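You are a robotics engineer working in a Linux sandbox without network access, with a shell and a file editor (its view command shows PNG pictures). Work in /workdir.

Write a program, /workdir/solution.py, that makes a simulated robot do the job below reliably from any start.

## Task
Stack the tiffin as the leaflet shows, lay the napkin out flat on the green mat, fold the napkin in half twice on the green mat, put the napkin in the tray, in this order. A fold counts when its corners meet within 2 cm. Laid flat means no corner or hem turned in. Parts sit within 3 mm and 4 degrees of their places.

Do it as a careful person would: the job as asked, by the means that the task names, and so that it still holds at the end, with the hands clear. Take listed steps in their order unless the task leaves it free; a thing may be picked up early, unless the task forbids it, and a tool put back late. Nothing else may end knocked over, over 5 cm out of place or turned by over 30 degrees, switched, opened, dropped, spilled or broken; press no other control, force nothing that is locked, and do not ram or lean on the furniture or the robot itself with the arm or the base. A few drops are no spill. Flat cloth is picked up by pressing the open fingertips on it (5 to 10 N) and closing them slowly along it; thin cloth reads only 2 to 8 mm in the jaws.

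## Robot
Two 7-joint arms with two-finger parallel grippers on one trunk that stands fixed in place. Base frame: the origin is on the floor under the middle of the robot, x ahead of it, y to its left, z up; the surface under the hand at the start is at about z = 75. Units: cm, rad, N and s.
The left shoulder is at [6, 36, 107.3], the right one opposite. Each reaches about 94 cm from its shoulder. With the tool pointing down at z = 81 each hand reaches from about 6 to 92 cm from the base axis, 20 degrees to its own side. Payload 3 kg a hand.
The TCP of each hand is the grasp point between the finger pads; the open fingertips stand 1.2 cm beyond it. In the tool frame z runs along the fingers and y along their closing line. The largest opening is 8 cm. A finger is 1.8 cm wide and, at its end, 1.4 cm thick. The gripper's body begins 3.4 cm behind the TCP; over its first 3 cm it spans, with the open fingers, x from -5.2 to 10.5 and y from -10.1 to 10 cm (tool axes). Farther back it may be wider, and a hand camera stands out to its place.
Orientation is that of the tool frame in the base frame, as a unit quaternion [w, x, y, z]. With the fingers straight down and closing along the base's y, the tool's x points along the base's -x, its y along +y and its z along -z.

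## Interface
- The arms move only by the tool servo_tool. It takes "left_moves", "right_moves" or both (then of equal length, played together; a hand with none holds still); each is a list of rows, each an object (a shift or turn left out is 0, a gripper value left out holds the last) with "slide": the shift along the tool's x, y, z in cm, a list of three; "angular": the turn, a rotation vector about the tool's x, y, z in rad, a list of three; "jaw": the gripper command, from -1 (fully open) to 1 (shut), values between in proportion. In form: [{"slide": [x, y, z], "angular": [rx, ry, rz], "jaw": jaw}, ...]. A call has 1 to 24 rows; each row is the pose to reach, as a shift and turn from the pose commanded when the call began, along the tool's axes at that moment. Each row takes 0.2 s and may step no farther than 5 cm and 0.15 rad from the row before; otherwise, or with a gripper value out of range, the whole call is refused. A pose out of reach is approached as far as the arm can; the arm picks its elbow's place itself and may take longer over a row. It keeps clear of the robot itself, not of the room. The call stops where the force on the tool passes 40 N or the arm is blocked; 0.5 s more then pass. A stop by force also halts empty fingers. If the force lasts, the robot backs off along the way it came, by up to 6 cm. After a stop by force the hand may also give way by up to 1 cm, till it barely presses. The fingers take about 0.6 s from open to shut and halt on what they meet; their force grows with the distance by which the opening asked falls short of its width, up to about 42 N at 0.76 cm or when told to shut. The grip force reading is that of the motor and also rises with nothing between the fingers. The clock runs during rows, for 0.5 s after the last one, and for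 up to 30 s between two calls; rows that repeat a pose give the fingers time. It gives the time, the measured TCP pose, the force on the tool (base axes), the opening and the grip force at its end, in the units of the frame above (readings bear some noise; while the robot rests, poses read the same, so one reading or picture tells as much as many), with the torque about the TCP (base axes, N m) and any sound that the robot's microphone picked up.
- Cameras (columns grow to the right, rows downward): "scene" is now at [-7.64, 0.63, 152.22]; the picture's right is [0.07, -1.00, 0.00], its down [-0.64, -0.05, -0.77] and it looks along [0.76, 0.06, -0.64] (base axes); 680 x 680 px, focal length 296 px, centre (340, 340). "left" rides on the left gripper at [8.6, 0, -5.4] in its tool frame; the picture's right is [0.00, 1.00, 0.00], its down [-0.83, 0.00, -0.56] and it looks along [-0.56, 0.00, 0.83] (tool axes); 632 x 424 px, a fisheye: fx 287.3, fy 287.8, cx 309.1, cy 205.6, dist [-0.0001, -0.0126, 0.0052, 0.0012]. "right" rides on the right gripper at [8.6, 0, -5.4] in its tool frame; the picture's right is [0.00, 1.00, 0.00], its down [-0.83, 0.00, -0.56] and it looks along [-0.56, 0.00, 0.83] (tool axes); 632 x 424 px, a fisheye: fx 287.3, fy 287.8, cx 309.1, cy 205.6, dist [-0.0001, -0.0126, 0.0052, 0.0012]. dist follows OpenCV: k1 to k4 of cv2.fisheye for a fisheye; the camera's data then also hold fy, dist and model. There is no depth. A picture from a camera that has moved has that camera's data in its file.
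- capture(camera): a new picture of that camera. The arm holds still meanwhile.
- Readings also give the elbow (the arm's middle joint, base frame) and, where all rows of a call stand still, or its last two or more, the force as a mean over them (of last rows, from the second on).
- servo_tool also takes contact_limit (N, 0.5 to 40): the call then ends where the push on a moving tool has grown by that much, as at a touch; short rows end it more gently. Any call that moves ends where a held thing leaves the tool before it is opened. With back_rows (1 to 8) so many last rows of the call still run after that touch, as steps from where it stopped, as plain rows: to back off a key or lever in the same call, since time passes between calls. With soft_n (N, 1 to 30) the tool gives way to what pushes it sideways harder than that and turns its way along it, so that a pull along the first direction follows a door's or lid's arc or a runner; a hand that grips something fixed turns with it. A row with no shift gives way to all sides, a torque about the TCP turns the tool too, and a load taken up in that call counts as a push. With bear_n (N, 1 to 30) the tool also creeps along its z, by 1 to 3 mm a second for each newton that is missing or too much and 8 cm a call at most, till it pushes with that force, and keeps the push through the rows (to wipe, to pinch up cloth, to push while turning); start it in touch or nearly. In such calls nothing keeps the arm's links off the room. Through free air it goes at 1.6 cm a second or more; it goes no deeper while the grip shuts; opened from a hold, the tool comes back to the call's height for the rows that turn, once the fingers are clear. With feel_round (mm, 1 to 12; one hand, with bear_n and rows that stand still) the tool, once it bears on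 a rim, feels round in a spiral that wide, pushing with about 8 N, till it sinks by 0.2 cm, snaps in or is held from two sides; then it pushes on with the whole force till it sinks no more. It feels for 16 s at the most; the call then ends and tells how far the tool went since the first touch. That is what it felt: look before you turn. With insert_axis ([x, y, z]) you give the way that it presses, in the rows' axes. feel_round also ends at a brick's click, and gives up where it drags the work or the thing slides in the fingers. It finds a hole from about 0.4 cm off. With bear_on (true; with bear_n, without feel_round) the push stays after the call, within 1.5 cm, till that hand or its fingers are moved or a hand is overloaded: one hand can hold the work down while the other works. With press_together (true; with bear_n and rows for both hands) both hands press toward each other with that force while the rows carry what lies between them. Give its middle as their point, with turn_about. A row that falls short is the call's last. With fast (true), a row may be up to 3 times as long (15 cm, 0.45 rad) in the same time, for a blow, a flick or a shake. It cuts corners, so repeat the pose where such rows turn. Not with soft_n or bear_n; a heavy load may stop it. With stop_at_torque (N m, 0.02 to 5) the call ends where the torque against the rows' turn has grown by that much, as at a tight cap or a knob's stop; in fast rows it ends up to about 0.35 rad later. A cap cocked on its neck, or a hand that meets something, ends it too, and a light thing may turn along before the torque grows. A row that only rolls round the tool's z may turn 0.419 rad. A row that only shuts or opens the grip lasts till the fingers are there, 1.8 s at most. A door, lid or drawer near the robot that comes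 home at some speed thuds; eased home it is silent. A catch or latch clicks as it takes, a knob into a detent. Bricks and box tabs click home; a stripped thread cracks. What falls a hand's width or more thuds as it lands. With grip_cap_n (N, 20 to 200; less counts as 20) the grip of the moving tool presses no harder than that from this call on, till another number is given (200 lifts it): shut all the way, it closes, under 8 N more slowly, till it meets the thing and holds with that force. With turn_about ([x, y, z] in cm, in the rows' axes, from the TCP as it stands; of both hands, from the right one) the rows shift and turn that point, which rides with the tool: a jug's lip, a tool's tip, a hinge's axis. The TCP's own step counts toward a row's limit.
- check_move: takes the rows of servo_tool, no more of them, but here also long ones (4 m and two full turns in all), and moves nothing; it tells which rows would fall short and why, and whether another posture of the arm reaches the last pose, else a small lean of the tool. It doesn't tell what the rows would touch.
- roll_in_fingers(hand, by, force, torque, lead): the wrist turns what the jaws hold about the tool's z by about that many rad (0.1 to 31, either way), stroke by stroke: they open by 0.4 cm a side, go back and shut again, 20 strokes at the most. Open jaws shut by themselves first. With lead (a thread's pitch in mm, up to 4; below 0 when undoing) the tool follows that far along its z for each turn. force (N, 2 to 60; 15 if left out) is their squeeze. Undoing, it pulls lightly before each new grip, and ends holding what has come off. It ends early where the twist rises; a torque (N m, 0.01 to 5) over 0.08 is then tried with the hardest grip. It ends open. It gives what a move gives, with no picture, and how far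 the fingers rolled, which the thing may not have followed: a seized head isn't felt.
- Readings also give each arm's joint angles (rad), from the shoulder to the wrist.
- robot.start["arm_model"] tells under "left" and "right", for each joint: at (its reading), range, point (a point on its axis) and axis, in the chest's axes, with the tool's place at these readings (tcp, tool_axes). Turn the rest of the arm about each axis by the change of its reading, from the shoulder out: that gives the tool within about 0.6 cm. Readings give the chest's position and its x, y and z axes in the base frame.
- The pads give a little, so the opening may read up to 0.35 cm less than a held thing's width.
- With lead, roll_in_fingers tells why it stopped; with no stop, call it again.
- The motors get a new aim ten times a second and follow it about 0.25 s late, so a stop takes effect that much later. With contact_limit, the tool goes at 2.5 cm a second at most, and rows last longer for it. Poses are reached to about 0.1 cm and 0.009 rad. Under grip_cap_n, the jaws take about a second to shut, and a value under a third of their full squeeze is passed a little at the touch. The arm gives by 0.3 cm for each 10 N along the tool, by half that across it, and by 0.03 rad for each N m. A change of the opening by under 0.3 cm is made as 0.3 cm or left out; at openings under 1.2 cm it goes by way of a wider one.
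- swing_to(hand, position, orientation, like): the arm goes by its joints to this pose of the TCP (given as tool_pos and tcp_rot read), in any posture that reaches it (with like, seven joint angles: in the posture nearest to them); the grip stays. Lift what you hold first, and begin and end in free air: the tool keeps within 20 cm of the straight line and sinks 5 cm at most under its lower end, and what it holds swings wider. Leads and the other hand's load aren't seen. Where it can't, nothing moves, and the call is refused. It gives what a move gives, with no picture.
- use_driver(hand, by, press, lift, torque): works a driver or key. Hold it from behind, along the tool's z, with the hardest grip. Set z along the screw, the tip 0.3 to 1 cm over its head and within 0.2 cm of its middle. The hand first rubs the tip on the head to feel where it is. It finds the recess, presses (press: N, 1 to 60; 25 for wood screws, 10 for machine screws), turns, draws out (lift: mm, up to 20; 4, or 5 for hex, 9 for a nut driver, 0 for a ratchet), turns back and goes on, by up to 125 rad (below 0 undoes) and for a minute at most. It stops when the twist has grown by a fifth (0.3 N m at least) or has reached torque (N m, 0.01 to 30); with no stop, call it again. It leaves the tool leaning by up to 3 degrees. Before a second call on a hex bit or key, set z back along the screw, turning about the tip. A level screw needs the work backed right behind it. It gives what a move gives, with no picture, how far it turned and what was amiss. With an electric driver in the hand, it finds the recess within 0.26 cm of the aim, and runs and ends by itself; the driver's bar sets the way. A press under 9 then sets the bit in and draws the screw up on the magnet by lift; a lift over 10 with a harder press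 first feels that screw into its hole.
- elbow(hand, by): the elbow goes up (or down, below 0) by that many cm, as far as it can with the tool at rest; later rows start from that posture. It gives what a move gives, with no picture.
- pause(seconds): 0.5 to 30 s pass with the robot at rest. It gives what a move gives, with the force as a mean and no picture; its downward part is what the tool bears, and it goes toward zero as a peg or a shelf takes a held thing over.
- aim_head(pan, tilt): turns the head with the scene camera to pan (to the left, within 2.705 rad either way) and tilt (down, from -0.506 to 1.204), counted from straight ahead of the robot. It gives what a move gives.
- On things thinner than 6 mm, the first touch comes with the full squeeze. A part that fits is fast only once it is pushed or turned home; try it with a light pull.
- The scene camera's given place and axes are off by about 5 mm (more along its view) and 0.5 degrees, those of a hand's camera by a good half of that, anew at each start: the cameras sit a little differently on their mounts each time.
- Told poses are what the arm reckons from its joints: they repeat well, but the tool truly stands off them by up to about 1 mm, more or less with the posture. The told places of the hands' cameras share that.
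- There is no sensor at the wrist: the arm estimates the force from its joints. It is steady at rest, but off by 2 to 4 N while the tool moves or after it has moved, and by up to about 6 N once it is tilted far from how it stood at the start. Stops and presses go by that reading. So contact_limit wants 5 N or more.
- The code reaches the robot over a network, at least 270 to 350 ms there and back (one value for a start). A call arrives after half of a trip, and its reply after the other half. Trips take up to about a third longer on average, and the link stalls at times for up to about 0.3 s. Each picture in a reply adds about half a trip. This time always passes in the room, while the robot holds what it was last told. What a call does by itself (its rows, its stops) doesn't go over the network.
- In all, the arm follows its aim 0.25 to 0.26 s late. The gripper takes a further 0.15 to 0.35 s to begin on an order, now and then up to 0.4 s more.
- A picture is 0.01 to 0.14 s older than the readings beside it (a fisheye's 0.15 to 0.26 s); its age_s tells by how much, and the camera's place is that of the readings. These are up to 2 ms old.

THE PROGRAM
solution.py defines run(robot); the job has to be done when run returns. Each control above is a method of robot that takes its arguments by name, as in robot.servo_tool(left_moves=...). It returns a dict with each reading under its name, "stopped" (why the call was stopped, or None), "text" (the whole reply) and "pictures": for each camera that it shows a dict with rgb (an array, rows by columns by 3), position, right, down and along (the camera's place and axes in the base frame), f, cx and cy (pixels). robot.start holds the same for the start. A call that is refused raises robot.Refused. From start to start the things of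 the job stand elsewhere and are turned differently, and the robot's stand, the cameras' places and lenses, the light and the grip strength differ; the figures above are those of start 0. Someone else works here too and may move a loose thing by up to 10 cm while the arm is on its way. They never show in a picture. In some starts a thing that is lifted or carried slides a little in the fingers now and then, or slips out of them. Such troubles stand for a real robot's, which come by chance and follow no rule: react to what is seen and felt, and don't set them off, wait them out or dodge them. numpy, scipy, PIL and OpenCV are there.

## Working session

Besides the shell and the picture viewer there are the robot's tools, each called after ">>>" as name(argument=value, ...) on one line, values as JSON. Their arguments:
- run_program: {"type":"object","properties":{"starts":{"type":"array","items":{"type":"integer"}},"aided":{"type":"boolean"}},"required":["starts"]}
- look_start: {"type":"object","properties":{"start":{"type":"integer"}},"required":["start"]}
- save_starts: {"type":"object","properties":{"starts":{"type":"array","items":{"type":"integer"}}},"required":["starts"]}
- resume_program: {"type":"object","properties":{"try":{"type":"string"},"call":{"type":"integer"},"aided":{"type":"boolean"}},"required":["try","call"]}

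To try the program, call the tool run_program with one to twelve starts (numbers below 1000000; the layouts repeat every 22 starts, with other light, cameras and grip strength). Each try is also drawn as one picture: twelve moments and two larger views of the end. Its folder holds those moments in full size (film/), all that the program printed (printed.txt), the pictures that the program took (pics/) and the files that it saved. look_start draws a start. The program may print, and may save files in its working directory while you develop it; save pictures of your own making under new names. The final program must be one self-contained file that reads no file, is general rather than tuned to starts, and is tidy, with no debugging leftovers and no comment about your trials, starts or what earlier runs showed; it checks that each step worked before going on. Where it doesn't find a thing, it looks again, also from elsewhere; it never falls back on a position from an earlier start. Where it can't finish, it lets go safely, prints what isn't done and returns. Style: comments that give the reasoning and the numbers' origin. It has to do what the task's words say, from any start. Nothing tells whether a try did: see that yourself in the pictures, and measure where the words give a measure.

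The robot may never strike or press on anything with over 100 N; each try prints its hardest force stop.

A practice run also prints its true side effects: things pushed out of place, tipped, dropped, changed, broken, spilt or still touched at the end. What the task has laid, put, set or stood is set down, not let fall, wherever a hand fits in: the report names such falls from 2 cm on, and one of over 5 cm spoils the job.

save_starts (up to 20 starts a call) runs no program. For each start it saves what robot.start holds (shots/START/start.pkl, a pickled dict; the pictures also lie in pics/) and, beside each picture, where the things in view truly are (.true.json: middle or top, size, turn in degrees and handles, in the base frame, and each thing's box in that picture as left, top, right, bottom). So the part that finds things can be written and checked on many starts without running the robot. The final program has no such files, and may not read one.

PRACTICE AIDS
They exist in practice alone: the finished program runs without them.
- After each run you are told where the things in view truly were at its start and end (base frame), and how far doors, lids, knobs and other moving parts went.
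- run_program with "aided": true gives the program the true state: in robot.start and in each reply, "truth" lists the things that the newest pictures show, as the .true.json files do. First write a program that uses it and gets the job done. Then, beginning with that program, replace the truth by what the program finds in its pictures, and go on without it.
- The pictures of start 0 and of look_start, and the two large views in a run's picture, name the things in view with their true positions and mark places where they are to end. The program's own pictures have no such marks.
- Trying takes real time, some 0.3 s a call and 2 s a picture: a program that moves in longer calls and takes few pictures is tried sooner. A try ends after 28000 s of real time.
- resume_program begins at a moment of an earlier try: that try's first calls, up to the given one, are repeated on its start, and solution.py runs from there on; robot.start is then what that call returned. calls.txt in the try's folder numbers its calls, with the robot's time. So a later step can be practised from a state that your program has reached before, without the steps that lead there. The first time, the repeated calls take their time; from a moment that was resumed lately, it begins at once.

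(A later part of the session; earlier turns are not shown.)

```bash
cd /workdir; cat src/h_napkin.py
```

```text
# ---------------------------------------------------------------- the napkin

class Napkin:
    """Lays the napkin flat, folds it twice and puts it in the tray. What goes wrong is begun anew."""

    def __init__(self, cell):
        self.cell, self.arms, self.fingers = cell, cell.arms, Fingers(cell)
        self.mat = cell.mat[:2]
        self.near_edge = self.mat[0] - cell.mat[3] / 2
        # The napkin's line on the mat: a little towards the arm that has to reach the farthest.
        self.lane = self.mat[1] - np.clip(0.8 + 0.08 * self.mat[1], 0.0, 2.5)
        self.place = None
        self.tray = None

    def finish(self):
        self.find_tray()
        for _ in range(4):
            flat = self.spread()
            strip = self.fold_across(flat)
            quarter = strip and self.fold_along(strip)
            if quarter and self.put_in_tray(quarter):
                return
            self.fingers.put_down()
        raise GiveUp('the napkin does not stay folded')

    # ------------------------------------------------------------ looking

    def nearer(self, xy):
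        return 'left' if xy[1] > 5 else 'right'

    def find_tray(self, hands=HANDS):
        places = ([self.tray[0]] if self.tray else []) + [self.mat + (-9, y) for y in (-33, -45, -22, 33)]
        for place in places:
            hand = self.nearer(place) if len(hands) > 1 else hands[0]
            self.tray = find_tray(self.cell.look(hand, place, 32, back=6), place)
            if self.tray is not None:
                rim = box_points((-10.2, 10.2), (-10.2, 10.2), (TRAY_RIM, TRAY_RIM), (15, 15, 1))
                rim = rim[np.abs(rim[:, :2]).max(1) > 10]
                self.cell.obstacles['tray'] = turned(rim, self.tray[1]) + lifted(self.tray[0], 0.0)
                return
        raise GiveUp('the tray is not to be seen')

    def look(self, z=CLOTH):
        """A sight of the whole napkin: where it was last, else anywhere on the table."""
        places = [self.place] * (self.place is not None) \
            + [self.mat + shift for shift in ((14, -34), (0, 0), (-22, 0), (-12, -36), (10, 34), (-22, 30))]
        for place in places:
            hand = self.nearer(place)
            for turn in (0.0, 0.7, -0.7):
                sight = Sight(self.cell.look(hand, place, 32, turn - 0.7 * azimuth(hand, place), 7), place, z)
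                if not sight.found:
                    break
                if sight.whole and dist(sight.centre, place) < 9:
                    self.place = sight.centre
                    return sight
                place = sight.centre
        raise GiveUp('the napkin is not to be seen')

    # ------------------------------------------------------------ laying it flat

    def spread(self):
        """Works on the napkin till it lies flat on the mat, and gives its outline."""
        for _ in range(4):
            sight = self.look()
            if sight.area < 0.55 * NAPKIN ** 2:
                self.open_up(sight)
            else:
                flat = self.smooth(sight)
                if flat:
                    return flat
                self.lay_out(self.look())
            self.fingers.put_down()
        raise GiveUp('the napkin does not come to lie flat')

    def take_corner(self, hands, sight):
        """Takes the likeliest corner in reach, by its looks and by how far it sticks out. Gives the hand, or None."""
        for tip in sorted(sight.tips(), key=lambda tip: -tip.likeness - 0.04 * dist(tip.place, sight.centre)):
            plan = self.fingers.stance(hands, tip.out, lambda stance: [
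                by_pad(stance, tip.place - tip.out * 4.5, CLOTH, tip.out, 5.4)], 5.4)
            print('tip', tip, plan)
            if plan:
                return self.fingers.scoop([plan[0]], tip.place, tip.out, 4.5)
        raise GiveUp('the napkin is out of reach')

    def trail(self, hand):
        """Hangs the napkin from the hand and trails it out from the mat towards that arm's shoulder."""
        arms, y = self.arms, self.mat[1] + 16.0 * SIDE[hand]
        end = np.array([max(self.near_edge - 13.0, 6.0 + math.sqrt(max(46.0 ** 2 - (y - SHOULDER[hand][1]) ** 2, 0.0))), y])
        way = heading(-0.6 * SIDE[hand])
        yaw = bearing(way) + VARIANT * PI / 2 * SIDE[hand]
        self.place = end + way * 17.0
        here, start = arms.at[hand], within_reach(hand, end + way * 34.0, TABLE + 37.0, yaw)
        return arms.go(hand, within_reach(hand, here[:2], TABLE + 20.0, here[3]),
                       within_reach(hand, here[:2] + 0.2 * (start[:2] - here[:2]), start[2], here[3]),
                       start, start, start, step=3.5) \
            and arms.go(hand, within_reach(hand, end + way * 31.0, TABLE + 27.0, yaw),
                        pose(end + way * 15.0, TABLE + 12.0, yaw), pose(end, TABLE + 2.8, yaw), step=2.5) \
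            and arms.holds(hand)

    def open_up(self, sight):
        """Opens a crumpled napkin. Trailed by a corner it forms a cone, whose sides are hems that end in corners."""
        arms, fingers = self.arms, self.fingers
        hand = self.take_corner(HANDS, sight)
        if hand == 'left' and self.trail(hand):
            fingers.let_go(hand)
            hand = self.take_corner(['right'], self.look())
        if hand != 'right' or not self.trail(hand):
            return
        cone = Sight(self.cell.look('left', self.place + (2, 8), 31, -0.5 * azimuth('left', self.place), 7), self.place)
        held = arms.at['right'][:2]
        # A neighbouring corner is 25 from the fingers; the hands need 19.5 between them.
        tips = [tip for tip in (cone.tips() if cone.found else []) if 21.5 < dist(tip.place, held) < 28.0]
        print('tips', [(dist(t.place, held), t.likeness) for t in cone.tips()])
        if not tips:
            return
        tip = max(tips, key=lambda tip: tip.likeness - 0.1 * abs(dist(tip.place, held) - 24.5))
        hem = unit(tip.place - held)
        out = across(hem) * np.sign(across(hem) @ (tip.place - cone.centre))
        p = paired('left', edge_in_lane(cone.border, tip.place - hem * 2.0, out) - out * 4.5, CLOTH, out, 5.4)
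        print('second', tip, p)
        arms.go('right', pose(held, arms.at['right'][2], bearing(hem)))
        if self.cell.clearance(p, 5.4) > 0.3 and fingers.gather({'left': p}, 5.4, {'left': -out}):
            self.lay_on_mat(4.5)

    def lay_on_mat(self, held):
        """Lays the napkin, of which the hands hold this much, with its free hem just inside the mat's near edge."""
        span = self.fingers.tighten(22.0)
        ends = {hand: np.array([self.near_edge + 0.1 + NAPKIN - held, self.lane + SIDE[hand] * span / 2]) for hand in HANDS}
        if 19.0 < span < 28.0:
            self.place = self.mat
            self.lay_pair(ends, NAPKIN - held, held - 1.5)

    def lay_pair(self, ends, hang, run):
        if not self.fingers.lay(lambda back, height, pitch: {
                hand: paired(hand, end - AHEAD * back, MAT + height, AHEAD, 0.0, 0.33 * pitch) for hand, end in ends.items()}, hang):
            return False
        self.fingers.sweep(lambda ahead, height, opening: {
            hand: paired(hand, end + AHEAD * ahead, MAT + height, AHEAD, opening, 0.35) for hand, end in ends.items()}, run)
        return True

    def lay_out(self, sight):
        """Takes the near hem by both its ends, lets the napkin hang and lays it on the mat, other side up."""
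        quad = Quad(sight.border)
        out, along = quad.out[0], across(quad.out[0])
        band = sight.border[(sight.border - quad.corners[0]) @ out > -6.0] @ along
        edges = {hand: edge_in_lane(sight.border, quad.corners[0] + along * (end - quad.corners[0] @ along), out)
                 for hand, end in (('left', band.min() + 2.6), ('right', band.max() - 2.6))}
        span = dist(*edges.values())
        poses = {hand: paired(hand, edge - out * 6.2, CLOTH, out, 7.1) for hand, edge in edges.items()}
        print('lay_out', edges, span, [self.cell.clearance(p, 7.1) for p in poses.values()])
        if span < 19.5 or not all(self.cell.clearance(p, 7.1) > 0.3 and stretch(hand, p) < 70.5 for hand, p in poses.items()):
            self.open_up(sight)
        elif self.fingers.gather(poses, 7.1, {hand: -out for hand in HANDS}):
            self.lay_on_mat(6.2)

    def on_mat(self, quad):
        return np.all(np.abs(turned(lifted(quad.corners - self.mat, 0.0), -self.cell.mat[2])[:, :2]) < self.cell.mat[3:] / 2 + 0.5)

    def smooth(self, sight):
        """Irons turned-in corners and hems out. Gives the outline if the napkin then lies flat on the mat."""
        for strokes_left in (2, 1, 0):
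            quad = Quad(sight.border)
            print('quad', sight.area, quad.corners.ravel(), quad.lengths, quad.gaps, quad.excess)
            if not self.on_mat(quad) or quad.lengths.min() < 23.0 or quad.gaps.max() > 4.0:
                return None
            if quad.lengths.min() > NAPKIN - 1.0 and quad.gaps.max() < 0.9 and quad.excess < 0.9:
                return quad
            if not strokes_left:
                return None
            for k in range(4):
                corner = quad.corners[k]
                for side, other in (((k - 1) % 4, k), (k, (k - 1) % 4)):
                    short = NAPKIN - quad.lengths[other]
                    if quad.gaps[k] > 0.7 or short > 0.8 and k in (2, 3):
                        print('iron', k, side)
                        self.fingers.iron(corner - quad.out[other] * 2.0 - quad.out[side] * 7.0, quad.out[side])
            sight = self.look()

    # ------------------------------------------------------------ folding

    def fold_across(self, flat):
        """Pinches the middle line up at both its ends and lays the hanging halves down together."""
        spots = {'left': flat.on_side(3, 0.5), 'right': flat.on_side(1, 0.5)}
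        line = unit(spots['left'] - spots['right'])
        way, span = -across(line), dist(*spots.values()) - 4.6
        poses = {hand: paired(hand, spot - line * SIDE[hand] * 2.3 - way * 3.0, CLOTH, way, 6.0) for hand, spot in spots.items()}
        if not self.fingers.gather(poses, 6.0, {hand: np.zeros(2) for hand in HANDS}):
            return None
        ends = {hand: np.array([self.mat[0] + 9.0, self.lane + SIDE[hand] * span / 2]) for hand in HANDS}
        self.place = np.array([self.mat[0] + 4.5, self.lane])
        if not self.lay_pair(ends, NAPKIN / 2 - 3.0, 1.0):
            return None
        strip = Quad(self.look(CLOTH + 0.3).border)
        print('strip', strip.corners.ravel(), strip.lengths, strip.gaps, strip.excess)
        return strip if strip.lengths[1::2].max() < 15.0 and strip.lengths[::2].min() > 25.0 else None

    def fold_along(self, strip):
        """Turns one half of the strip over like a page, and irons out the hem that was held."""
        fingers, arms = self.fingers, self.arms
        hand = 'left' if strip.centre[1] > 0 else 'right'
        start, end = (strip.on_side(k, 0.5) for k in ((3, 1) if hand == 'left' else (1, 3)))
        way = unit(end - start)
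        source, target = start + way * 6.2, end - way * 7.2

        def poses(stance):
            return [by_pad(stance, source, CLOTH, -way, 7.1), by_pad(stance, target + way * 4.0, MAT + 1.8, way, 4.5, 0.35)]

        plan = fingers.stance([hand], way, poses, 7.1)
        print('fold_along', plan)
        if plan is None or not fingers.gather({hand: poses(plan[1])[0]}, 7.1, {hand: way}):
            return None
        path = [by_pad(plan[1], source + (target - source) * share, MAT + height, way, 0.0, 0.33 * pitch)
                for share, height, pitch in ((0.03, 2, 0), (0.25, 7, 0.2), (0.65, 7, 0.8), (0.92, 3.5, 1), (1, 2, 1))]
        if not (arms.go(hand, *path, step=1.5) and arms.holds(hand)):
            return None
        fingers.sweep(lambda ahead, height, opening: {
            hand: by_pad(plan[1], target + way * ahead, MAT + 0.4 + height, way, opening, 0.35)}, 4.0)
        self.place = end - way * 7.0
        for back in (10.3, 6.8):
            self.look(CLOTH + 0.6)
            for aside in (-3.4, 3.4):
                fingers.iron(end - way * back + AHEAD * aside, way, CLOTH + 0.4)
        quarter = Quad(self.look(CLOTH + 0.6).border)
        print('quarter', quarter.corners.ravel(), quarter.lengths, quarter.gaps, quarter.excess)
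        quarter.spine = 3 if hand == 'left' else 1
        return quarter

    def put_in_tray(self, quarter):
        """Carries the folded napkin by its last fold, which holds all four layers."""
        fingers = self.fingers
        self.find_tray()
        middle, turn = self.tray
        edge, out = quarter.on_side(quarter.spine, 0.5), quarter.out[quarter.spine]
        hands = sorted(HANDS, key=lambda hand: max(dist(SHOULDER[hand][:2], xy) for xy in (edge, middle)))
        hand = fingers.scoop(hands[:1], edge, out, 4.5, CLOTH + 0.4)
        if hand is None:
            return False
        self.cell.picture(hand)
        # Of the tray's four directions, the one in which the arm is the least stretched.
        plans = []
        for change in nearest_turn(turn - bearing(out), 0, PI / 2) + np.arange(-2, 3) * PI / 2:
            way = heading(bearing(out) + change)

            def poses(stance):
                return [by_pad(stance, middle - way * 8.0, TRAY_FLOOR + 14, way),
                        by_pad(stance, middle + way * 4.0, TRAY_FLOOR + 1.5, way, 3.5, 0.2)]

            stance = leaning(hand, self.arms.at[hand][3] + change, poses, 0.2)
            plans.append((not all(reaches(hand, p) for p in poses(stance)), abs(change), change, stance))
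        _, _, change, stance = min(plans, key=lambda plan: plan[:3])
        way = heading(bearing(out) + change)
        end = middle + way * 3.0
        self.place = middle
        if not fingers.lay(lambda back, height, pitch: {
                hand: by_pad(stance, end - way * back, TRAY_FLOOR + 0.4 + height + 1.0 * (pitch == 0), way, 0.0, 0.2 * pitch)}, 9.5, 1.5):
            return False
        self.cell.picture(hand)
        fingers.sweep(lambda ahead, height, opening: {
            hand: by_pad(stance, end + way * ahead, TRAY_FLOOR + 0.4 + height, way, opening, 0.2)}, 1.0, 3.5)
        laid = Quad(self.look(TRAY_FLOOR + 0.8).border)
        print('laid', laid.corners.ravel(), laid.lengths, laid.gaps, laid.excess)
        return True
```

```bash
cd /workdir; cat src/f_sight.py
```

```text
# ---------------------------------------------------------------- seeing the napkin and the tray

NAPKIN = 27.2       # its side, measured lying flat
TRAY = 21.0         # the tray's side, with walls 0.6 thick and 2.8 high round a floor 0.5 thick
TRAY_RIM, TRAY_FLOOR = TABLE + 2.8, TABLE + 0.5


def redness(rgb):
    """About 0.45 on the napkin's checks, and near 0 or below on steel, wood, food and the mat in any light."""
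    r, g, b = np.moveaxis(rgb + 6.0, -1, 0)
    return (r - g) / (r + g) - (g - b) / (g + b)


def disc(radius):
    return cv2.getStructuringElement(cv2.MORPH_ELLIPSE, (2 * round(radius) + 1,) * 2)


def edge_in_lane(border, through, out, width=0.9):
    """The farthest point along `out` that the border reaches within a lane through the given point."""
    offsets = border - through
    aside = np.abs(offsets @ across(out))
    return through + out * (offsets[aside <= max(width, aside.min())] @ out).max()


Tip = collections.namedtuple('Tip', 'place out likeness')


class Sight:
    """The napkin's outline as a picture shows it from above."""

    def __init__(self, picture, centre, z=MAT + 0.15):
        self.plan = plan = Plan(centre, 32.0, 0.125)
        seen = picture.sees(plan.at(z))
        self.red = cv2.GaussianBlur(redness(picture.colours(plan.at(z))) * seen, (0, 0), 0.8)
        checks = self.red[self.red > 0.15]
        level = 0.45 * np.percentile(checks, 75) if len(checks) > 300 else 1.0
        # The pale stripes between the checks are 0.9 wide.
        mask = cv2.morphologyEx((self.red > level).astype(np.uint8), cv2.MORPH_OPEN, disc(1))
        mask = cv2.morphologyEx(mask, cv2.MORPH_CLOSE, disc(1.0 / plan.cell))
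        self.border, self.area = plan.outline(mask)
        self.found = self.area > 40
        if self.found:
            self.centre = self.border.mean(0)
            self.whole = plan.read(cv2.erode(seen.astype(np.uint8), disc(4), borderValue=0), self.border).min() > 0.5

    def tips(self):
        """The points that stick out of the outline, as Tip(place, outward direction, likeness to a true corner)."""
        steps = np.linalg.norm(np.diff(self.border, axis=0), axis=1)
        run = np.r_[0.0, np.cumsum(steps)]
        ring = np.stack([np.interp(np.arange(0, run[-1], 0.2), run, xy) for xy in self.border.T], 1)
        chords = [np.roll(ring, shift, 0) - ring for shift in (-17, 17)]       # 3.4 cm to either side
        bend = np.array([(bearing(behind) - bearing(ahead)) % (2 * PI) for ahead, behind in zip(*chords)])
        tips = []
        for k in np.flatnonzero((bend == ndimage.minimum_filter1d(bend, 21, mode='wrap')) & (bend < 2.4)):
            edges = [np.roll(ring, -k, 0)[way * np.arange(4, 20)] for way in (1, -1)]
            ways = np.array([unit(edge[8:].mean(0) - edge[:8].mean(0)) for edge in edges])
            likeness = 0.0
            if abs(ways[0] @ ways[1]) < 0.6:
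                vertex = np.linalg.solve([across(way) for way in ways],
                                         [across(way) @ edge.mean(0) for way, edge in zip(ways, edges)])
                likeness = self.likeness(vertex, ways) if dist(vertex, ring[k]) < 1.2 else 0.0
            tips.append(Tip(ring[k], -unit(chords[0][k] / np.linalg.norm(chords[0][k]) + unit(chords[1][k])), likeness))
        return tips

    def likeness(self, vertex, ways):
        """How well the checks between two edges match those at a corner (a correlation).

        The stripes are 0.9 wide and 2.92 apart, and the first is centred 1.45 or 2.4 inside a hem.
        A fold's edge seldom runs along the stripes, and more seldom at such a distance.
        """
        steps = np.arange(0.4, 4.6, 0.2)
        patch = self.plan.read(self.red, vertex + steps[:, None, None] * ways[0] + steps[:, None] * ways[1])
        bands = [np.clip(2.5 * np.abs(nearest_turn(steps - first, 0, 2.92)) - 0.6, 0, 1)
                 for first in (1.25, 1.45, 1.65, 2.2, 2.4, 2.6)]
        return max(np.corrcoef(patch.ravel(), np.outer(a, b).ravel())[0, 1] for a in bands for b in bands)


class Quad:
    """Four straight sides fitted to an outline.

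    Side 0 faces the robot, then come the right, the far and the left side; side k runs from corner k to k + 1.
    """

    def __init__(self, border):
        self.border = border
        centre, turn, size = bounding_box(border)
        self.out, reach = [], []
        for k in range(4):
            out = heading(turn + PI + k * PI / 2)
            lanes = np.linspace(-0.35, 0.35, 15) * size[(k + 1) % 2]
            edge = np.array([edge_in_lane(border, centre + across(out) * lane, out, 0.3) for lane in lanes])
            slopes = [(b - a) @ out / ((b - a) @ across(out)) for a, b in itertools.combinations(edge, 2)]
            self.out.append(unit(out - across(out) * np.clip(np.median(slopes), -0.4, 0.4)))
            reach.append(np.median(edge @ self.out[k]))
        self.corners = np.array([np.linalg.solve([self.out[k - 1], self.out[k]], [reach[k - 1], reach[k]])
                                 for k in range(4)])
        self.centre = self.corners.mean(0)
        self.lengths = np.linalg.norm(np.roll(self.corners, -1, 0) - self.corners, axis=1)
        self.gaps = np.linalg.norm(border - self.corners[:, None], axis=-1).min(1)      # corners turned in
        self.excess = (border @ np.transpose(self.out) - reach).max()                   # flaps sticking out

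    def on_side(self, k, share):
        return self.corners[k] + (self.corners[(k + 1) % 4] - self.corners[k]) * share


def find_tray(picture, centre):
    """(middle, turn) of the tray, the one large orange-brown square on the table; or None."""
    plan = Plan(centre, 32.0, 0.2)
    rgb = cv2.GaussianBlur(picture.colours(plan.at(TRAY_RIM)), (0, 0), 1.0) + 6.0
    wood = (rgb[..., 0] > 1.4 * rgb[..., 2]) & (rgb[..., 0] > 1.1 * rgb[..., 1]) & (redness(rgb) < 0.15)
    border, area = plan.outline(ndimage.binary_opening(wood & picture.sees(plan.at(TRAY_RIM)), iterations=2))
    if area < 100:
        return None
    middle, turn, size = bounding_box(border)
    return (middle, turn) if np.abs(size - TRAY).max() < 1.8 else None
```

```bash
cd /workdir; ls runs | tail -30; cat dev/x6.py dev/x7.py dev/dbg.py dev/off.py dev/seq.py dev/short.sh dev/mont.py
```

```text
047_start0
047_start1
047_start12
047_start19
047_start2
047_start7
048_start0
048_start1
048_start12
048_start19
048_start2
048_start23
048_start3
048_start4
048_start5
048_start6
048_start7
048_start9
049_start0
049_start1
049_start19
049_start2
049_start20
049_start3
049_start4
049_start5
049_start6
049_start7
049_start8
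049_start9
print = log
NPIC = [0]
def picture(self, hand):
    r = self.arms.robot.capture(camera=hand); NPIC[0] += 1
    t = truth(r, 'napkin')
    if t and self.mat is not None:
        c = np.array(t['own_corners'])
        log('  pic%d' % NPIC[0], hand[0], 't%d' % self.arms.reply['time_s'], ' '.join('%.1f,%.1f,%.1f' % (p[0], p[1], p[2] - 75.2) for p in c), 'open', t['lies_open'], 'top %.1f' % (t['top_z'] - 75.2), 'sides', np.round(np.linalg.norm(c - np.roll(c, -1, 0), axis=1), 1), 'max %.1f' % np.linalg.norm(c[:, None] - c, axis=-1).max())
    return Picture(r['pictures'][hand], self.arms.at[hand], self.arms.width(hand), self.mounts[hand])
Cell.picture = picture
def traced(cls, name):
    f = getattr(cls, name)
    def g(self, *a, **k):
        if cls is Napkin: log('>', name)
        r = f(self, *a, **k)
        if cls is not Napkin: log('   .', name, r, [round(self.arms.width(h), 2) for h in HANDS])
        return r
    setattr(cls, name, g)
for n in ('open_up', 'lay_out', 'fold_across', 'fold_along', 'put_in_tray'): traced(Napkin, n)
for n in ('gather', 'lay'): traced(Fingers, n)
def fake_tiffin(cell):
    t = Tiffin(cell); t.axis = cell.mat[:2] + (-8.5, 24.5); t.bail = 0.0; t.count = 4; t.note_obstacles()
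def main(robot):
    cell = Cell(robot)
    cell.survey()
    log('mat', cell.mat)
    fake_tiffin(cell)
    n = Napkin(cell)
    n.find_tray()
    flat = n.spread()
    strip = n.fold_across(flat)
    quarter = strip and n.fold_along(strip)
    quarter and n.put_in_tray(quarter)
import os, re
VARIANT = 1
def main(robot):
    global VARIANT
    m = re.search(r'start(\d+)', os.getcwd())
    k = int(m[1]) if m else int(abs(robot.start['pictures']['scene']['f']) * 1000)
    VARIANT = (1, -1, 0)[k % 3]
    log('variant', VARIANT, os.getcwd())
    cell = Cell(robot)
    cell.survey()
    fake_tiffin(cell)
    n = Napkin(cell)
    n.find_tray()
    for k in range(3):
        sight = n.look()
        if sight.area < 0.55 * NAPKIN ** 2: n.open_up(sight)
        else:
            n.lay_out(sight); n.fingers.put_down(); break
        n.fingers.put_down()
        if cell.arms.reply['time_s'] > 190: break
    n.look()


# ======== dev only
np.set_printoptions(suppress=True, linewidth=200)
def _r(x):
    if isinstance(x, (np.ndarray, np.floating, float)): return np.round(x, 2)
    if isinstance(x, dict): return {k: _r(v) for k, v in x.items()}
    if isinstance(x, (tuple, list)): return '(' + ' '.join(str(_r(v)) for v in x) + ')'
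    return x
def run(robot):
    import traceback
    try:
        main(robot)
    except GiveUp as e:
        log('GIVEUP', e)
    except Exception:
        log('CRASH', traceback.format_exc()[-900:])
def log(*a):
    with open('log.txt', 'a') as f:
        f.write(' '.join(str(_r(x)) for x in a).replace('array', '') + '\n')

_note = Arms.note
def note(self, r):
    extra = [l for l in r['text'].split('\n') if not l.startswith(('left_', 'right_', 'time_s', 'chest', 'head', 'taken', 'left joints', 'right joints', 'truth', 'stops so far'))]
    if extra and r.get('stopped') is not None and 'changed by as much' not in r['stopped'] or (extra and not r.get('stopped') and hasattr(self, 'reply')):
        log('   !!', r.get('time_s'), str(extra)[:300])
    return _note(self, r)
Arms.note = note

def truth(r, name, key='centre'):
    for t in r.get('truth', []):
        if t['name'] == name and key in t:
            return t

def nap(a, cam, tag=''):
    r = a.robot.capture(camera=cam)
    t = truth(r, 'napkin')
    if t:
        c = np.array(t['own_corners'])
        log('   NAP', tag, t['own_corners'], 'open', t['lies_open'], 'top', t['top_z'], 'sides', np.round(np.linalg.norm(c - np.roll(c, -1, 0), axis=1), 1))
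        return c
    log('   NAP', tag, 'not seen')

def say(a, tag, hands=HANDS):
    r = a.reply
    for h in hands:
        log(tag, h, 't', r['time_s'], a.at[h], 'F', r[h + '_wrist_force'], 'w', r[h + '_gripper_width'], 'q7', r[h + '_joint angles'][6], (r['stopped'] or '')[:20])
"""offline helpers: load the program's parts and saved pictures"""
import glob, json, sys, os
_src = ''.join(open(f).read() for f in sorted(glob.glob('/workdir/src/*.py')))
exec(compile(_src, 'src', 'exec'))
np.set_printoptions(suppress=True, linewidth=200, precision=2)
def load(path, opening=8.0, mount=np.zeros(6)):
    path = path.replace('.png', '')
    d = json.load(open(path + '.json'))
    for k in ('position', 'right', 'down', 'along', 'dist'): d[k] = np.array(d[k], float)
    d['rgb'] = cv2.imread(path + '.png')[:, :, ::-1].copy()
    C = np.array([d['right'], d['down'], d['along']]).T
    c, s = math.cos(CAMERA_TILT), math.sin(CAMERA_TILT)
    L = np.array([[0, 1, 0], [-c, 0, -s], [-s, 0, c]]).T
    R = C @ L.T
    q = Rotation.from_matrix(R).as_quat()
    p = pose_from(d['position'] - R @ CAMERA, [q[3], *q[:3]], 0)
    P = Picture(d, p, opening, mount); P.path = path
    return P
def things(start):
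    o = {}
    for f in ('scene', 'left', 'right'):
        for t in json.load(open(f'/workdir/shots/{start % 22}/pics/000_{f}.true.json'))['things']:
            o[t['name']] = np.array(t.get('centre', t.get('top')), float)
    return o
def pics(run, hand=None):
    return [f for f in sorted(glob.glob(f'/workdir/runs/{run}/pics/*_{hand or "*t"}.png')) if not os.path.basename(f).startswith('000')]
def sheet(out, ims, cols):
    h = max(i.shape[0] for i in ims); w = max(i.shape[1] for i in ims)
    W = np.zeros((h * ((len(ims) + cols - 1) // cols), w * cols, 3), np.uint8)
    for k, i in enumerate(ims): W[k // cols * h:k // cols * h + i.shape[0], k % cols * w:k % cols * w + i.shape[1]] = np.clip(i, 0, 255)
    cv2.imwrite(out, W[:, :, ::-1])
import re
def cal(run):
    L=[load(f) for f in pics(run,'left')[:5]]; R=[load(f) for f in pics(run,'right')[:4]]
    return calibrate({'left':L[1:],'right':R},rough_mat(L[0]))
def truths(run):
    """picture path -> {name: (centre, tilt)} from the log"""
    lines=[l for l in open(f'/workdir/runs/{run}/log.txt') if l.startswith('  pic')]
    return {f:{m[0].strip():(np.array(eval(m[1])),float(m[2])) for m in re.findall(r'([a-z ]+) (\[[^\]]*\]) (\d+)\|',l[6:])} for f,l in zip(pics(run),lines)}
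def draw(S, pic, label='', box=None, px=7, marks=()):
    c = S.centre if box is None else np.array(box[:2]); h = 23 if box is None else box[2]
    pl = Plan(c, h, 1 / px); im = np.ascontiguousarray(np.clip(pic.colours(pl.at(MAT + .15)) * 1.15, 0, 255)[::-1, ::-1]).astype(np.uint8); n = im.shape[0] - 1
    uv = lambda p: (int(round(n - (p[1] - pl.origin[1]) * px)), int(round(n - (p[0] - pl.origin[0]) * px)))
    for s in getattr(S, 'sides', []):
        cv2.line(im, uv(s.start + s.out * .5), uv(s.end + s.out * .5), (0, 255, 255) if s.hem > 0.4 else (255, 255, 0) if s.hem > 0.1 else (0, 0, 255), 1)
        if s.length > 9: cv2.putText(im, '%.0f' % s.length, uv((s.start + s.end) / 2 + s.out * 2), 0, 0.35, (255, 255, 255), 1)
    for m in marks: cv2.circle(im, uv(m), 3, (255, 0, 255), -1)
    cv2.putText(im, '%s A%.0f %s' % (label, S.area, '' if getattr(S, 'whole', 0) else 'cut'), (3, 12), 0, 0.4, (255, 255, 0), 1)
    return im
def naps(run):
    """picture path -> true corners, from x6-style logs"""
    out = {}; fs = pics(run)
    for l in open(f'/workdir/runs/{run}/log.txt'):
        m = re.match(r'  pic(\d+) \w t\d+ (.*?) open', l)
        if m and int(m[1]) <= len(fs): out[fs[int(m[1]) - 1]] = np.array([[float(v) for v in p.split(',')] for p in m[2].split()])
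    return out
def draw_tips(S, P, C=None, label='', px=7, half=20):
    c = S.centre; im = draw(S, P, label, box=(c[0], c[1], half), px=px); n = im.shape[0] - 1
    uv = lambda p: (int(round(n - (p[1] - c[1] + half) * px)), int(round(n - (p[0] - c[0] + half) * px)))
    for t in S.tips():
        col = (0, 255, 0) if t.likeness > 0.7 else (255, 255, 0)
        cv2.line(im, uv(t.place), uv(t.place + t.out * 1.5), col, 1); cv2.putText(im, '%d' % (t.likeness * 100), uv(t.place + t.out * 2.5 + (-.5, 1)), 0, 0.4, col, 1)
    if C is not None:
        for p in C: cv2.circle(im, uv(p), 3, (0, 255, 255), 1)
    return im
import sys; sys.path.insert(0,'/workdir/dev')
from off import *
run=sys.argv[1]; n=int(sys.argv[2]); px=float(sys.argv[3]); skip=int(sys.argv[4]); rows=[]
for r in sys.argv[5:]:
    ims=[]; last=None
    for f,C in list(naps('%s_start%s'%(run,r)).items())[skip:]:
        if C[:,2].max()>8: continue
        P=load(f); S=Sight(P,C[:,:2].mean(0))
        if not S.found or S.area<100: continue
        im=draw_tips(S,P,C,'%s %s'%(r,f[-13:-9]),px=px,half=20)
        if last is not None and np.abs(last-C).max()<0.3: ims.pop()
        ims.append(im); last=C
    ims=ims[:n]; rows+=ims+[ims[0]*0]*(n-len(ims))
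sheet('/workdir/v/a.png',rows,int(os.environ.get('COLS',n)))
#!/bin/bash
# usage: short.sh RUN starts...
R=$1; shift
for s in "$@"; do echo "== $s"; grep -v "^mat\|pic1[01] " /workdir/runs/${R}_start$s/log.txt | python3 -c "
import sys,re
for l in sys.stdin:
    l=re.sub(r'(\d\.\d\d)\d+',r'\1',l); l=l.replace('np.float64','').replace('Tip(place=','').replace('likeness=','L').replace(' out=','')
    l=re.sub(r' +',' ',l); l=re.sub(r' top .* sides','',l); l=l.replace('(the readings are from after the stop)','').replace('; the commanded pose is now the measured one','').replace('out of reach, approached as far as the arm can','OOR')
    print(l.rstrip()[:170])"; done
import sys
from PIL import Image, ImageDraw
out=sys.argv[1]; cols=int(sys.argv[2]); sc=float(sys.argv[3]); fs=sys.argv[4:]
ims=[]
for f in fs:
    im=Image.open(f).convert('RGB')
    if f.endswith(('left.png','right.png')): im=im.rotate(180)
    im=im.resize((int(im.width*sc),int(im.height*sc)),Image.LANCZOS)
    ImageDraw.Draw(im).text((3,3),'/'.join(f.split('/')[-3:]),fill=(255,255,0))
    ims.append(im)
w=max(i.width for i in ims);h=max(i.height for i in ims)
W=Image.new('RGB',(w*cols,h*((len(ims)+cols-1)//cols)))
for k,i in enumerate(ims): W.paste(i,((k%cols)*w,(k//cols)*h))
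W.save(out)
```

```bash
cd /workdir; d=$(ls -d runs/049_start7); ls $d $d/film | head -60; cat $d/calls.txt | cut -c1-220 | sed -n 1,130p
```

```text
runs/049_start7:
calls.txt
film
film.png
log.txt
pics
printed.txt
solution.py

runs/049_start7/film:
00_0s.png
01_22s.png
02_37s.png
03_59s.png
04_81s.png
05_95s.png
06_114s.png
07_130s.png
08_162s.png
09_200s.png
10_226s.png
11_267s.png
1 3.7 s servo_tool
2 6.3 s servo_tool
3 6.6 s capture
4 9.6 s servo_tool
5 9.9 s capture
6 14.5 s servo_tool
7 14.8 s capture
8 18.0 s servo_tool
9 18.3 s capture
10 22.1 s servo_tool
11 22.4 s capture
12 26.9 s servo_tool
13 32.1 s servo_tool
14 32.4 s capture
15 37.0 s servo_tool
16 37.4 s capture
17 41.5 s servo_tool
18 41.8 s capture
19 45.6 s servo_tool
20 45.9 s capture
21 48.3 s servo_tool
22 51.9 s servo_tool
23 52.2 s capture
24 54.5 s servo_tool
25 54.9 s capture
26 59.5 s servo_tool
27 61.8 s servo_tool
28 64.1 s servo_tool
29 65.5 s servo_tool
30 69.5 s servo_tool
31 75.1 s servo_tool
32 80.5 s servo_tool
33 84.4 s servo_tool
34 84.7 s capture
35 88.4 s servo_tool
36 92.6 s servo_tool
37 95.0 s servo_tool
38 97.2 s servo_tool
39 98.7 s servo_tool
40 101.0 s servo_tool
41 102.5 s servo_tool
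42 104.1 s servo_tool
43 107.0 s servo_tool
44 109.2 s servo_tool
45 113.6 s servo_tool
46 115.7 s servo_tool
47 117.7 s servo_tool
48 122.1 s servo_tool
49 126.5 s servo_tool
50 126.8 s capture
51 130.4 s servo_tool
52 132.7 s servo_tool
53 134.9 s servo_tool
54 136.3 s servo_tool
55 140.3 s servo_tool
56 145.9 s servo_tool
57 147.6 s servo_tool
58 153.2 s servo_tool
59 154.8 s servo_tool
60 156.9 s servo_tool
61 161.9 s servo_tool
62 162.2 s capture
63 165.0 s servo_tool
64 165.2 s capture
65 169.5 s servo_tool
66 175.4 s servo_tool
67 176.7 s servo_tool
68 179.0 s servo_tool
69 181.0 s servo_tool
70 182.4 s servo_tool
71 186.5 s servo_tool
72 192.1 s servo_tool
73 194.6 s servo_tool
74 200.1 s servo_tool
75 204.0 s servo_tool
76 204.3 s capture
77 208.0 s servo_tool
78 212.4 s servo_tool
79 214.8 s servo_tool
80 216.9 s servo_tool
81 218.4 s servo_tool
82 222.9 s servo_tool
83 225.9 s servo_tool
84 229.6 s servo_tool
85 233.6 s servo_tool
86 239.2 s servo_tool
87 240.6 s servo_tool
88 243.2 s servo_tool
89 245.0 s servo_tool
90 246.3 s servo_tool
91 248.4 s servo_tool
92 253.1 s servo_tool
93 258.5 s servo_tool
94 263.1 s servo_tool
95 263.5 s capture
96 266.1 s servo_tool
97 266.3 s capture
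```

```bash
cd /workdir; dev/short.sh 049 7 19 20 | cut -c1-200; rm -f v/a.png; cp runs/049_start7/film.png v/a.png
```

```text
== 7
variant -1 /workdir/runs/049_start7
> open_up
tip ([ 83.2 -14.26] [-0.8 0.6] 0.79) (right [0. 0. 0. 0.93 0.14 0.19])
 . gather True (8.0 0.22)
 pic12 l t84 37.5,-2.2,2.6 48.8,2.5,0.0 58.7,14.3,0.1 52.8,-2.5,0.0 open 0.37 [12.5 15.4 17.8 15.5] max 27.0
tips ((6.66 0.2) (10.71 0.46) (15.23 0.33) (18.23 0.31) (24.21 0.61) (26.56 0.91) (16.18 0.64))
second ([58.42 14.01] [0.43 0.9 ] 0.91) [57.39 12.16 76.55 0.72 0. 0. ]
 !! 101.0 ['stopped in row 8 (left hand): the force on the tool passed its limit at 40 N ']
 !! 102.5 ['stopped in row 4 (left hand): the force on the tool passed its limit at 40 N ']
 . gather False (0.0 0.2)
 pic13 l t126 34.4,-4.7,2.4 46.5,0.8,-0.1 56.3,12.6,0.1 50.4,-4.2,0.1 open 0.38 [13.5 15.3 17.8 16.2] max 28.0
> open_up
tip ([56.13 12.28] [0.46 0.89] 0.94) (left [ 0. 0. 0. -0.47 0. -0. ])
 . gather True (0.18 4.52)
 pic14 l t161 76.7,9.8,1.2 74.7,26.0,0.3 48.8,30.7,1.5 69.0,17.7,0.3 open 0.55 [16.3 26.4 24.1 11.1] max 34.9
 pic15 l t165 76.7,9.8,1.2 74.7,26.0,0.3 48.8,30.7,1.5 69.0,17.7,0.3 open 0.55 [16.3 26.4 24.1 11.1] max 34.9
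tip ([74.84 25.51] [0.8 0.61] 0.69) None
tip ([66.48 6.29] [-0.33 -0.94] 0.62) (right [ 0. 0. 0. -0.33 0. -0. ])
 . gather True (7.98 0.16)
 pic16 l t204 34.8,5.5,0.6 60.4,9.7,0.3 61.8,5.8,0.1 45.3,5.3,0.2 open 0.37 [25.9 4.1 16.5 10.5] max 27.0
tips ((1.68 0.74) (9.75 0.21) (25.96 0.29) (24.25 0.63) (9.73 0.82))
second ([58.04 10.9 ] [-0.01 1. ] 0.63) [57.43 8.36 76.55 0.64 0. 0. ]
 . gather True (0.18 0.16)
tight 26.84 (-1.6 -1.9 -1.1) (2.4 0.7 -0.9)
 . lay True (0.18 0.16)
 pic17 l t263 67.7,4.3,0.1 56.4,14.4,0.2 77.9,24.5,0.5 69.7,0.1,0.6 open 0.57 [15.2 23.8 25.7 4.7] max 25.7
 pic18 l t266 67.7,4.3,0.1 56.4,14.4,0.2 77.9,24.5,0.5 69.7,0.1,0.6 open 0.57 [15.2 23.8 25.7 4.7] max 25.7
== 19
variant -1 /workdir/runs/049_start19
> open_up
tip ([83.3 -4.3] [-0.79 0.61] 0.75) None
tip ([ 74.94 -13.91] [-0.92 0.39] 0.76) (right [0. 0. 0. 1.17 0. 0. ])
 . gather True (7.99 0.2)
 pic12 l t89 53.8,21.8,0.1 60.0,24.6,0.1 58.1,5.2,0.1 36.7,7.9,0.0 open 0.49 [ 6.8 19.5 21.6 22. ] max 28.7
tips ((2.04 0.0) (11.08 0.81) (20.03 0.93) (24.39 0.06) (28.56 0.75) (23.11 0.81) (4.76 0.0))
second ([50.21 25.58] [-0.14 0.99] 0.81) [49.99 23.34 76.55 0.99 0. 0. ]
 . gather True (0.23 0.2)
tight 23.27 (-0.9 -2.0 0.2) (3.0 1.1 0.5)
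 . lay True (0.23 0.2)
 pic13 l t149 73.2,31.3,1.4 61.9,26.7,0.1 54.5,8.0,0.1 74.5,10.8,0.8 open 0.64 [12.3 20.1 20.2 20.5] max 29.9
> lay_out
lay_out {'left': ([61.8 , 28.96]), 'right': ([54.91, 10.81])} 19.41 (4.95 2.15)
> open_up
tip ([54.69 8.34] [-0.81 -0.59] 0.93) (left [ 0. 0. 0. -0.94 0. -0. ])
 . gather True (0.17 4.46)
 pic14 l t184 72.2,15.7,0.8 70.7,31.2,0.6 50.0,39.7,1.8 66.8,22.4,1.1 open 0.48 [15.6 22.4 24.1 8.6] max 32.7
tip ([75.59 31.21] [0.86 0.5 ] 0.87) None
tip ([49.96 40.36] [-0.86 0.51] 0.48) None
tip ([71.5 15.83] [-0.2 -0.98] 0.0) None
GIVEUP the napkin is out of reach
== 20
variant 0 /workdir/runs/049_start20
> open_up
tip ([ 83.15 -14.23] [-0.79 0.61] 0.8) (right [0. 0. 0. 0.92 0.15 0.19])
 . gather True (8.0 0.2)
 pic12 l t85 39.8,-2.4,2.4 43.0,6.6,-0.1 59.7,10.2,0.1 46.9,7.8,-0.1 open 0.34 [ 9.9 17.1 13. 12.7] max 23.7
tips ((3.74 0.0) (5.18 0.0) (20.81 0.73) (24.64 0.57) (18.37 0.0) (10.63 0.0))
second ([59.26 10.04] [0.72 0.69] 0.57) [57.65 8.86 76.55 0.57 0. 0. ]
 . gather True (0.23 0.2)
tight 29.71 (-3.9 -1.5 1.2) (2.4 -0.7 0.2)
 pic13 l t138 54.7,15.0,1.9 55.8,9.6,0.1 69.8,17.7,0.4 59.1,8.6,0.1 open 0.25 [ 5.8 16.2 14. 8. ] max 16.2
 pic14 l t141 54.7,15.0,1.9 55.8,9.6,0.1 69.8,17.7,0.4 59.1,8.6,0.1 open 0.25 [ 5.8 16.2 14. 8. ] max 16.2
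> open_up
tip ([68.8 17.11] [0.99 0.14] 0.72) (left [ 0. 0. 0. -1.43 0. -0. ])
 . gather True (0.86 4.52)
 !! 168.2 ['stopped in row 22 (left hand): the force on the tool passed its limit at 49 N ']
 pic15 l t180 72.5,7.7,0.4 68.9,18.3,0.1 50.5,32.0,-0.1 71.9,20.1,2.2 open 0.33 [11.2 22.9 24.6 12.5] max 32.8
> open_up
tip ([72.26 7.88] [ 0.59 -0.81] 0.6) (left [0. 0. 0. 0.63 0. 0. ])
 . gather True (0.2 4.52)
 pic16 l t212 46.4,29.0,0.2 62.0,12.4,0.1 80.6,18.5,0.1 65.3,10.2,0.9 open 0.47 [22.8 19.6 17.4 26.7] max 35.8
 pic17 l t216 46.4,29.0,0.2 62.0,12.4,0.1 80.6,18.5,0.1 65.3,10.2,0.9 open 0.47 [22.8 19.6 17.4 26.7] max 35.8
tip ([46.67 29.05] [-0.96 0.29] 0.73) (right [0. 0. 0. 1.27 0.04 0.14])
 . gather True (8.0 0.2)
 pic18 l t252 36.6,-3.2,0.8 52.6,14.5,0.5 67.2,10.2,1.0 52.9,7.3,0.0 open 0.39 [23.9 15.2 14.6 19.4] max 33.4
tips ((0.19 0.37) (9.59 0.0) (30.52 0.0) (22.4 0.8))
second ([52.36 14.11] [-0.07 1. ] 0.8) [52.12 11.76 76.55 0.91 0. 0. ]
 . gather True (0.62 0.2)
tight 23.19 (-1.1 -1.2 -0.7) (0.9 0.7 0.3)
 . lay True (0.2 0.2)
 pic19 l t308 74.9,-2.1,2.4 75.7,21.9,2.2 58.8,27.8,1.3 53.0,2.3,0.1 open 0.78 [24. 17.9 26.2 22.5] max 34.0
```

View /workdir/runs/049_start7/film.png

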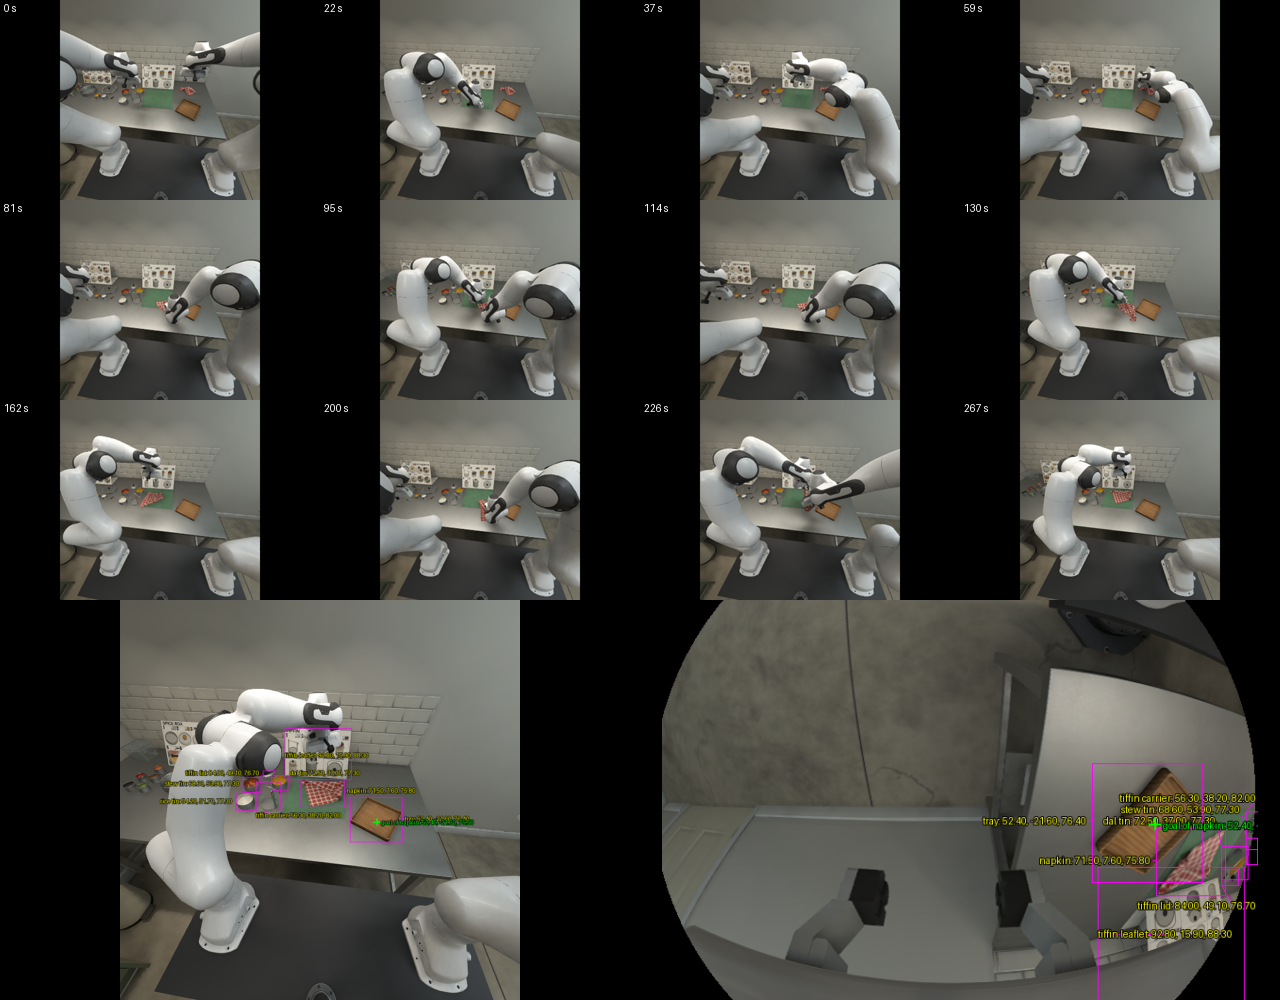

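```bash
cd /workdir; rm -f v/a.png; python3 dev/seq.py 049 5 7.5 0 0 2 3 4 5; python3 -c "
import mujoco" 2>&1 | tail -1; nproc; free -g | head -2; which gcc g++ cc clang; python3 -c "import numba" 2>&1 | tail -1
```

```text
2
               total        used        free      shared  buff/cache   available
Mem:               3           0           3           0           0           3
ModuleNotFoundError: No module named 'numba'which: no gcc in (/usr/local/sbin:/usr/local/bin:/usr/sbin:/usr/bin:/sbin:/bin)
which: no g++ in (/usr/local/sbin:/usr/local/bin:/usr/sbin:/usr/bin:/sbin:/bin)
which: no cc in (/usr/local/sbin:/usr/local/bin:/usr/sbin:/usr/bin:/sbin:/bin)
which: no clang in (/usr/local/sbin:/usr/local/bin:/usr/sbin:/usr/bin:/sbin:/bin)
```

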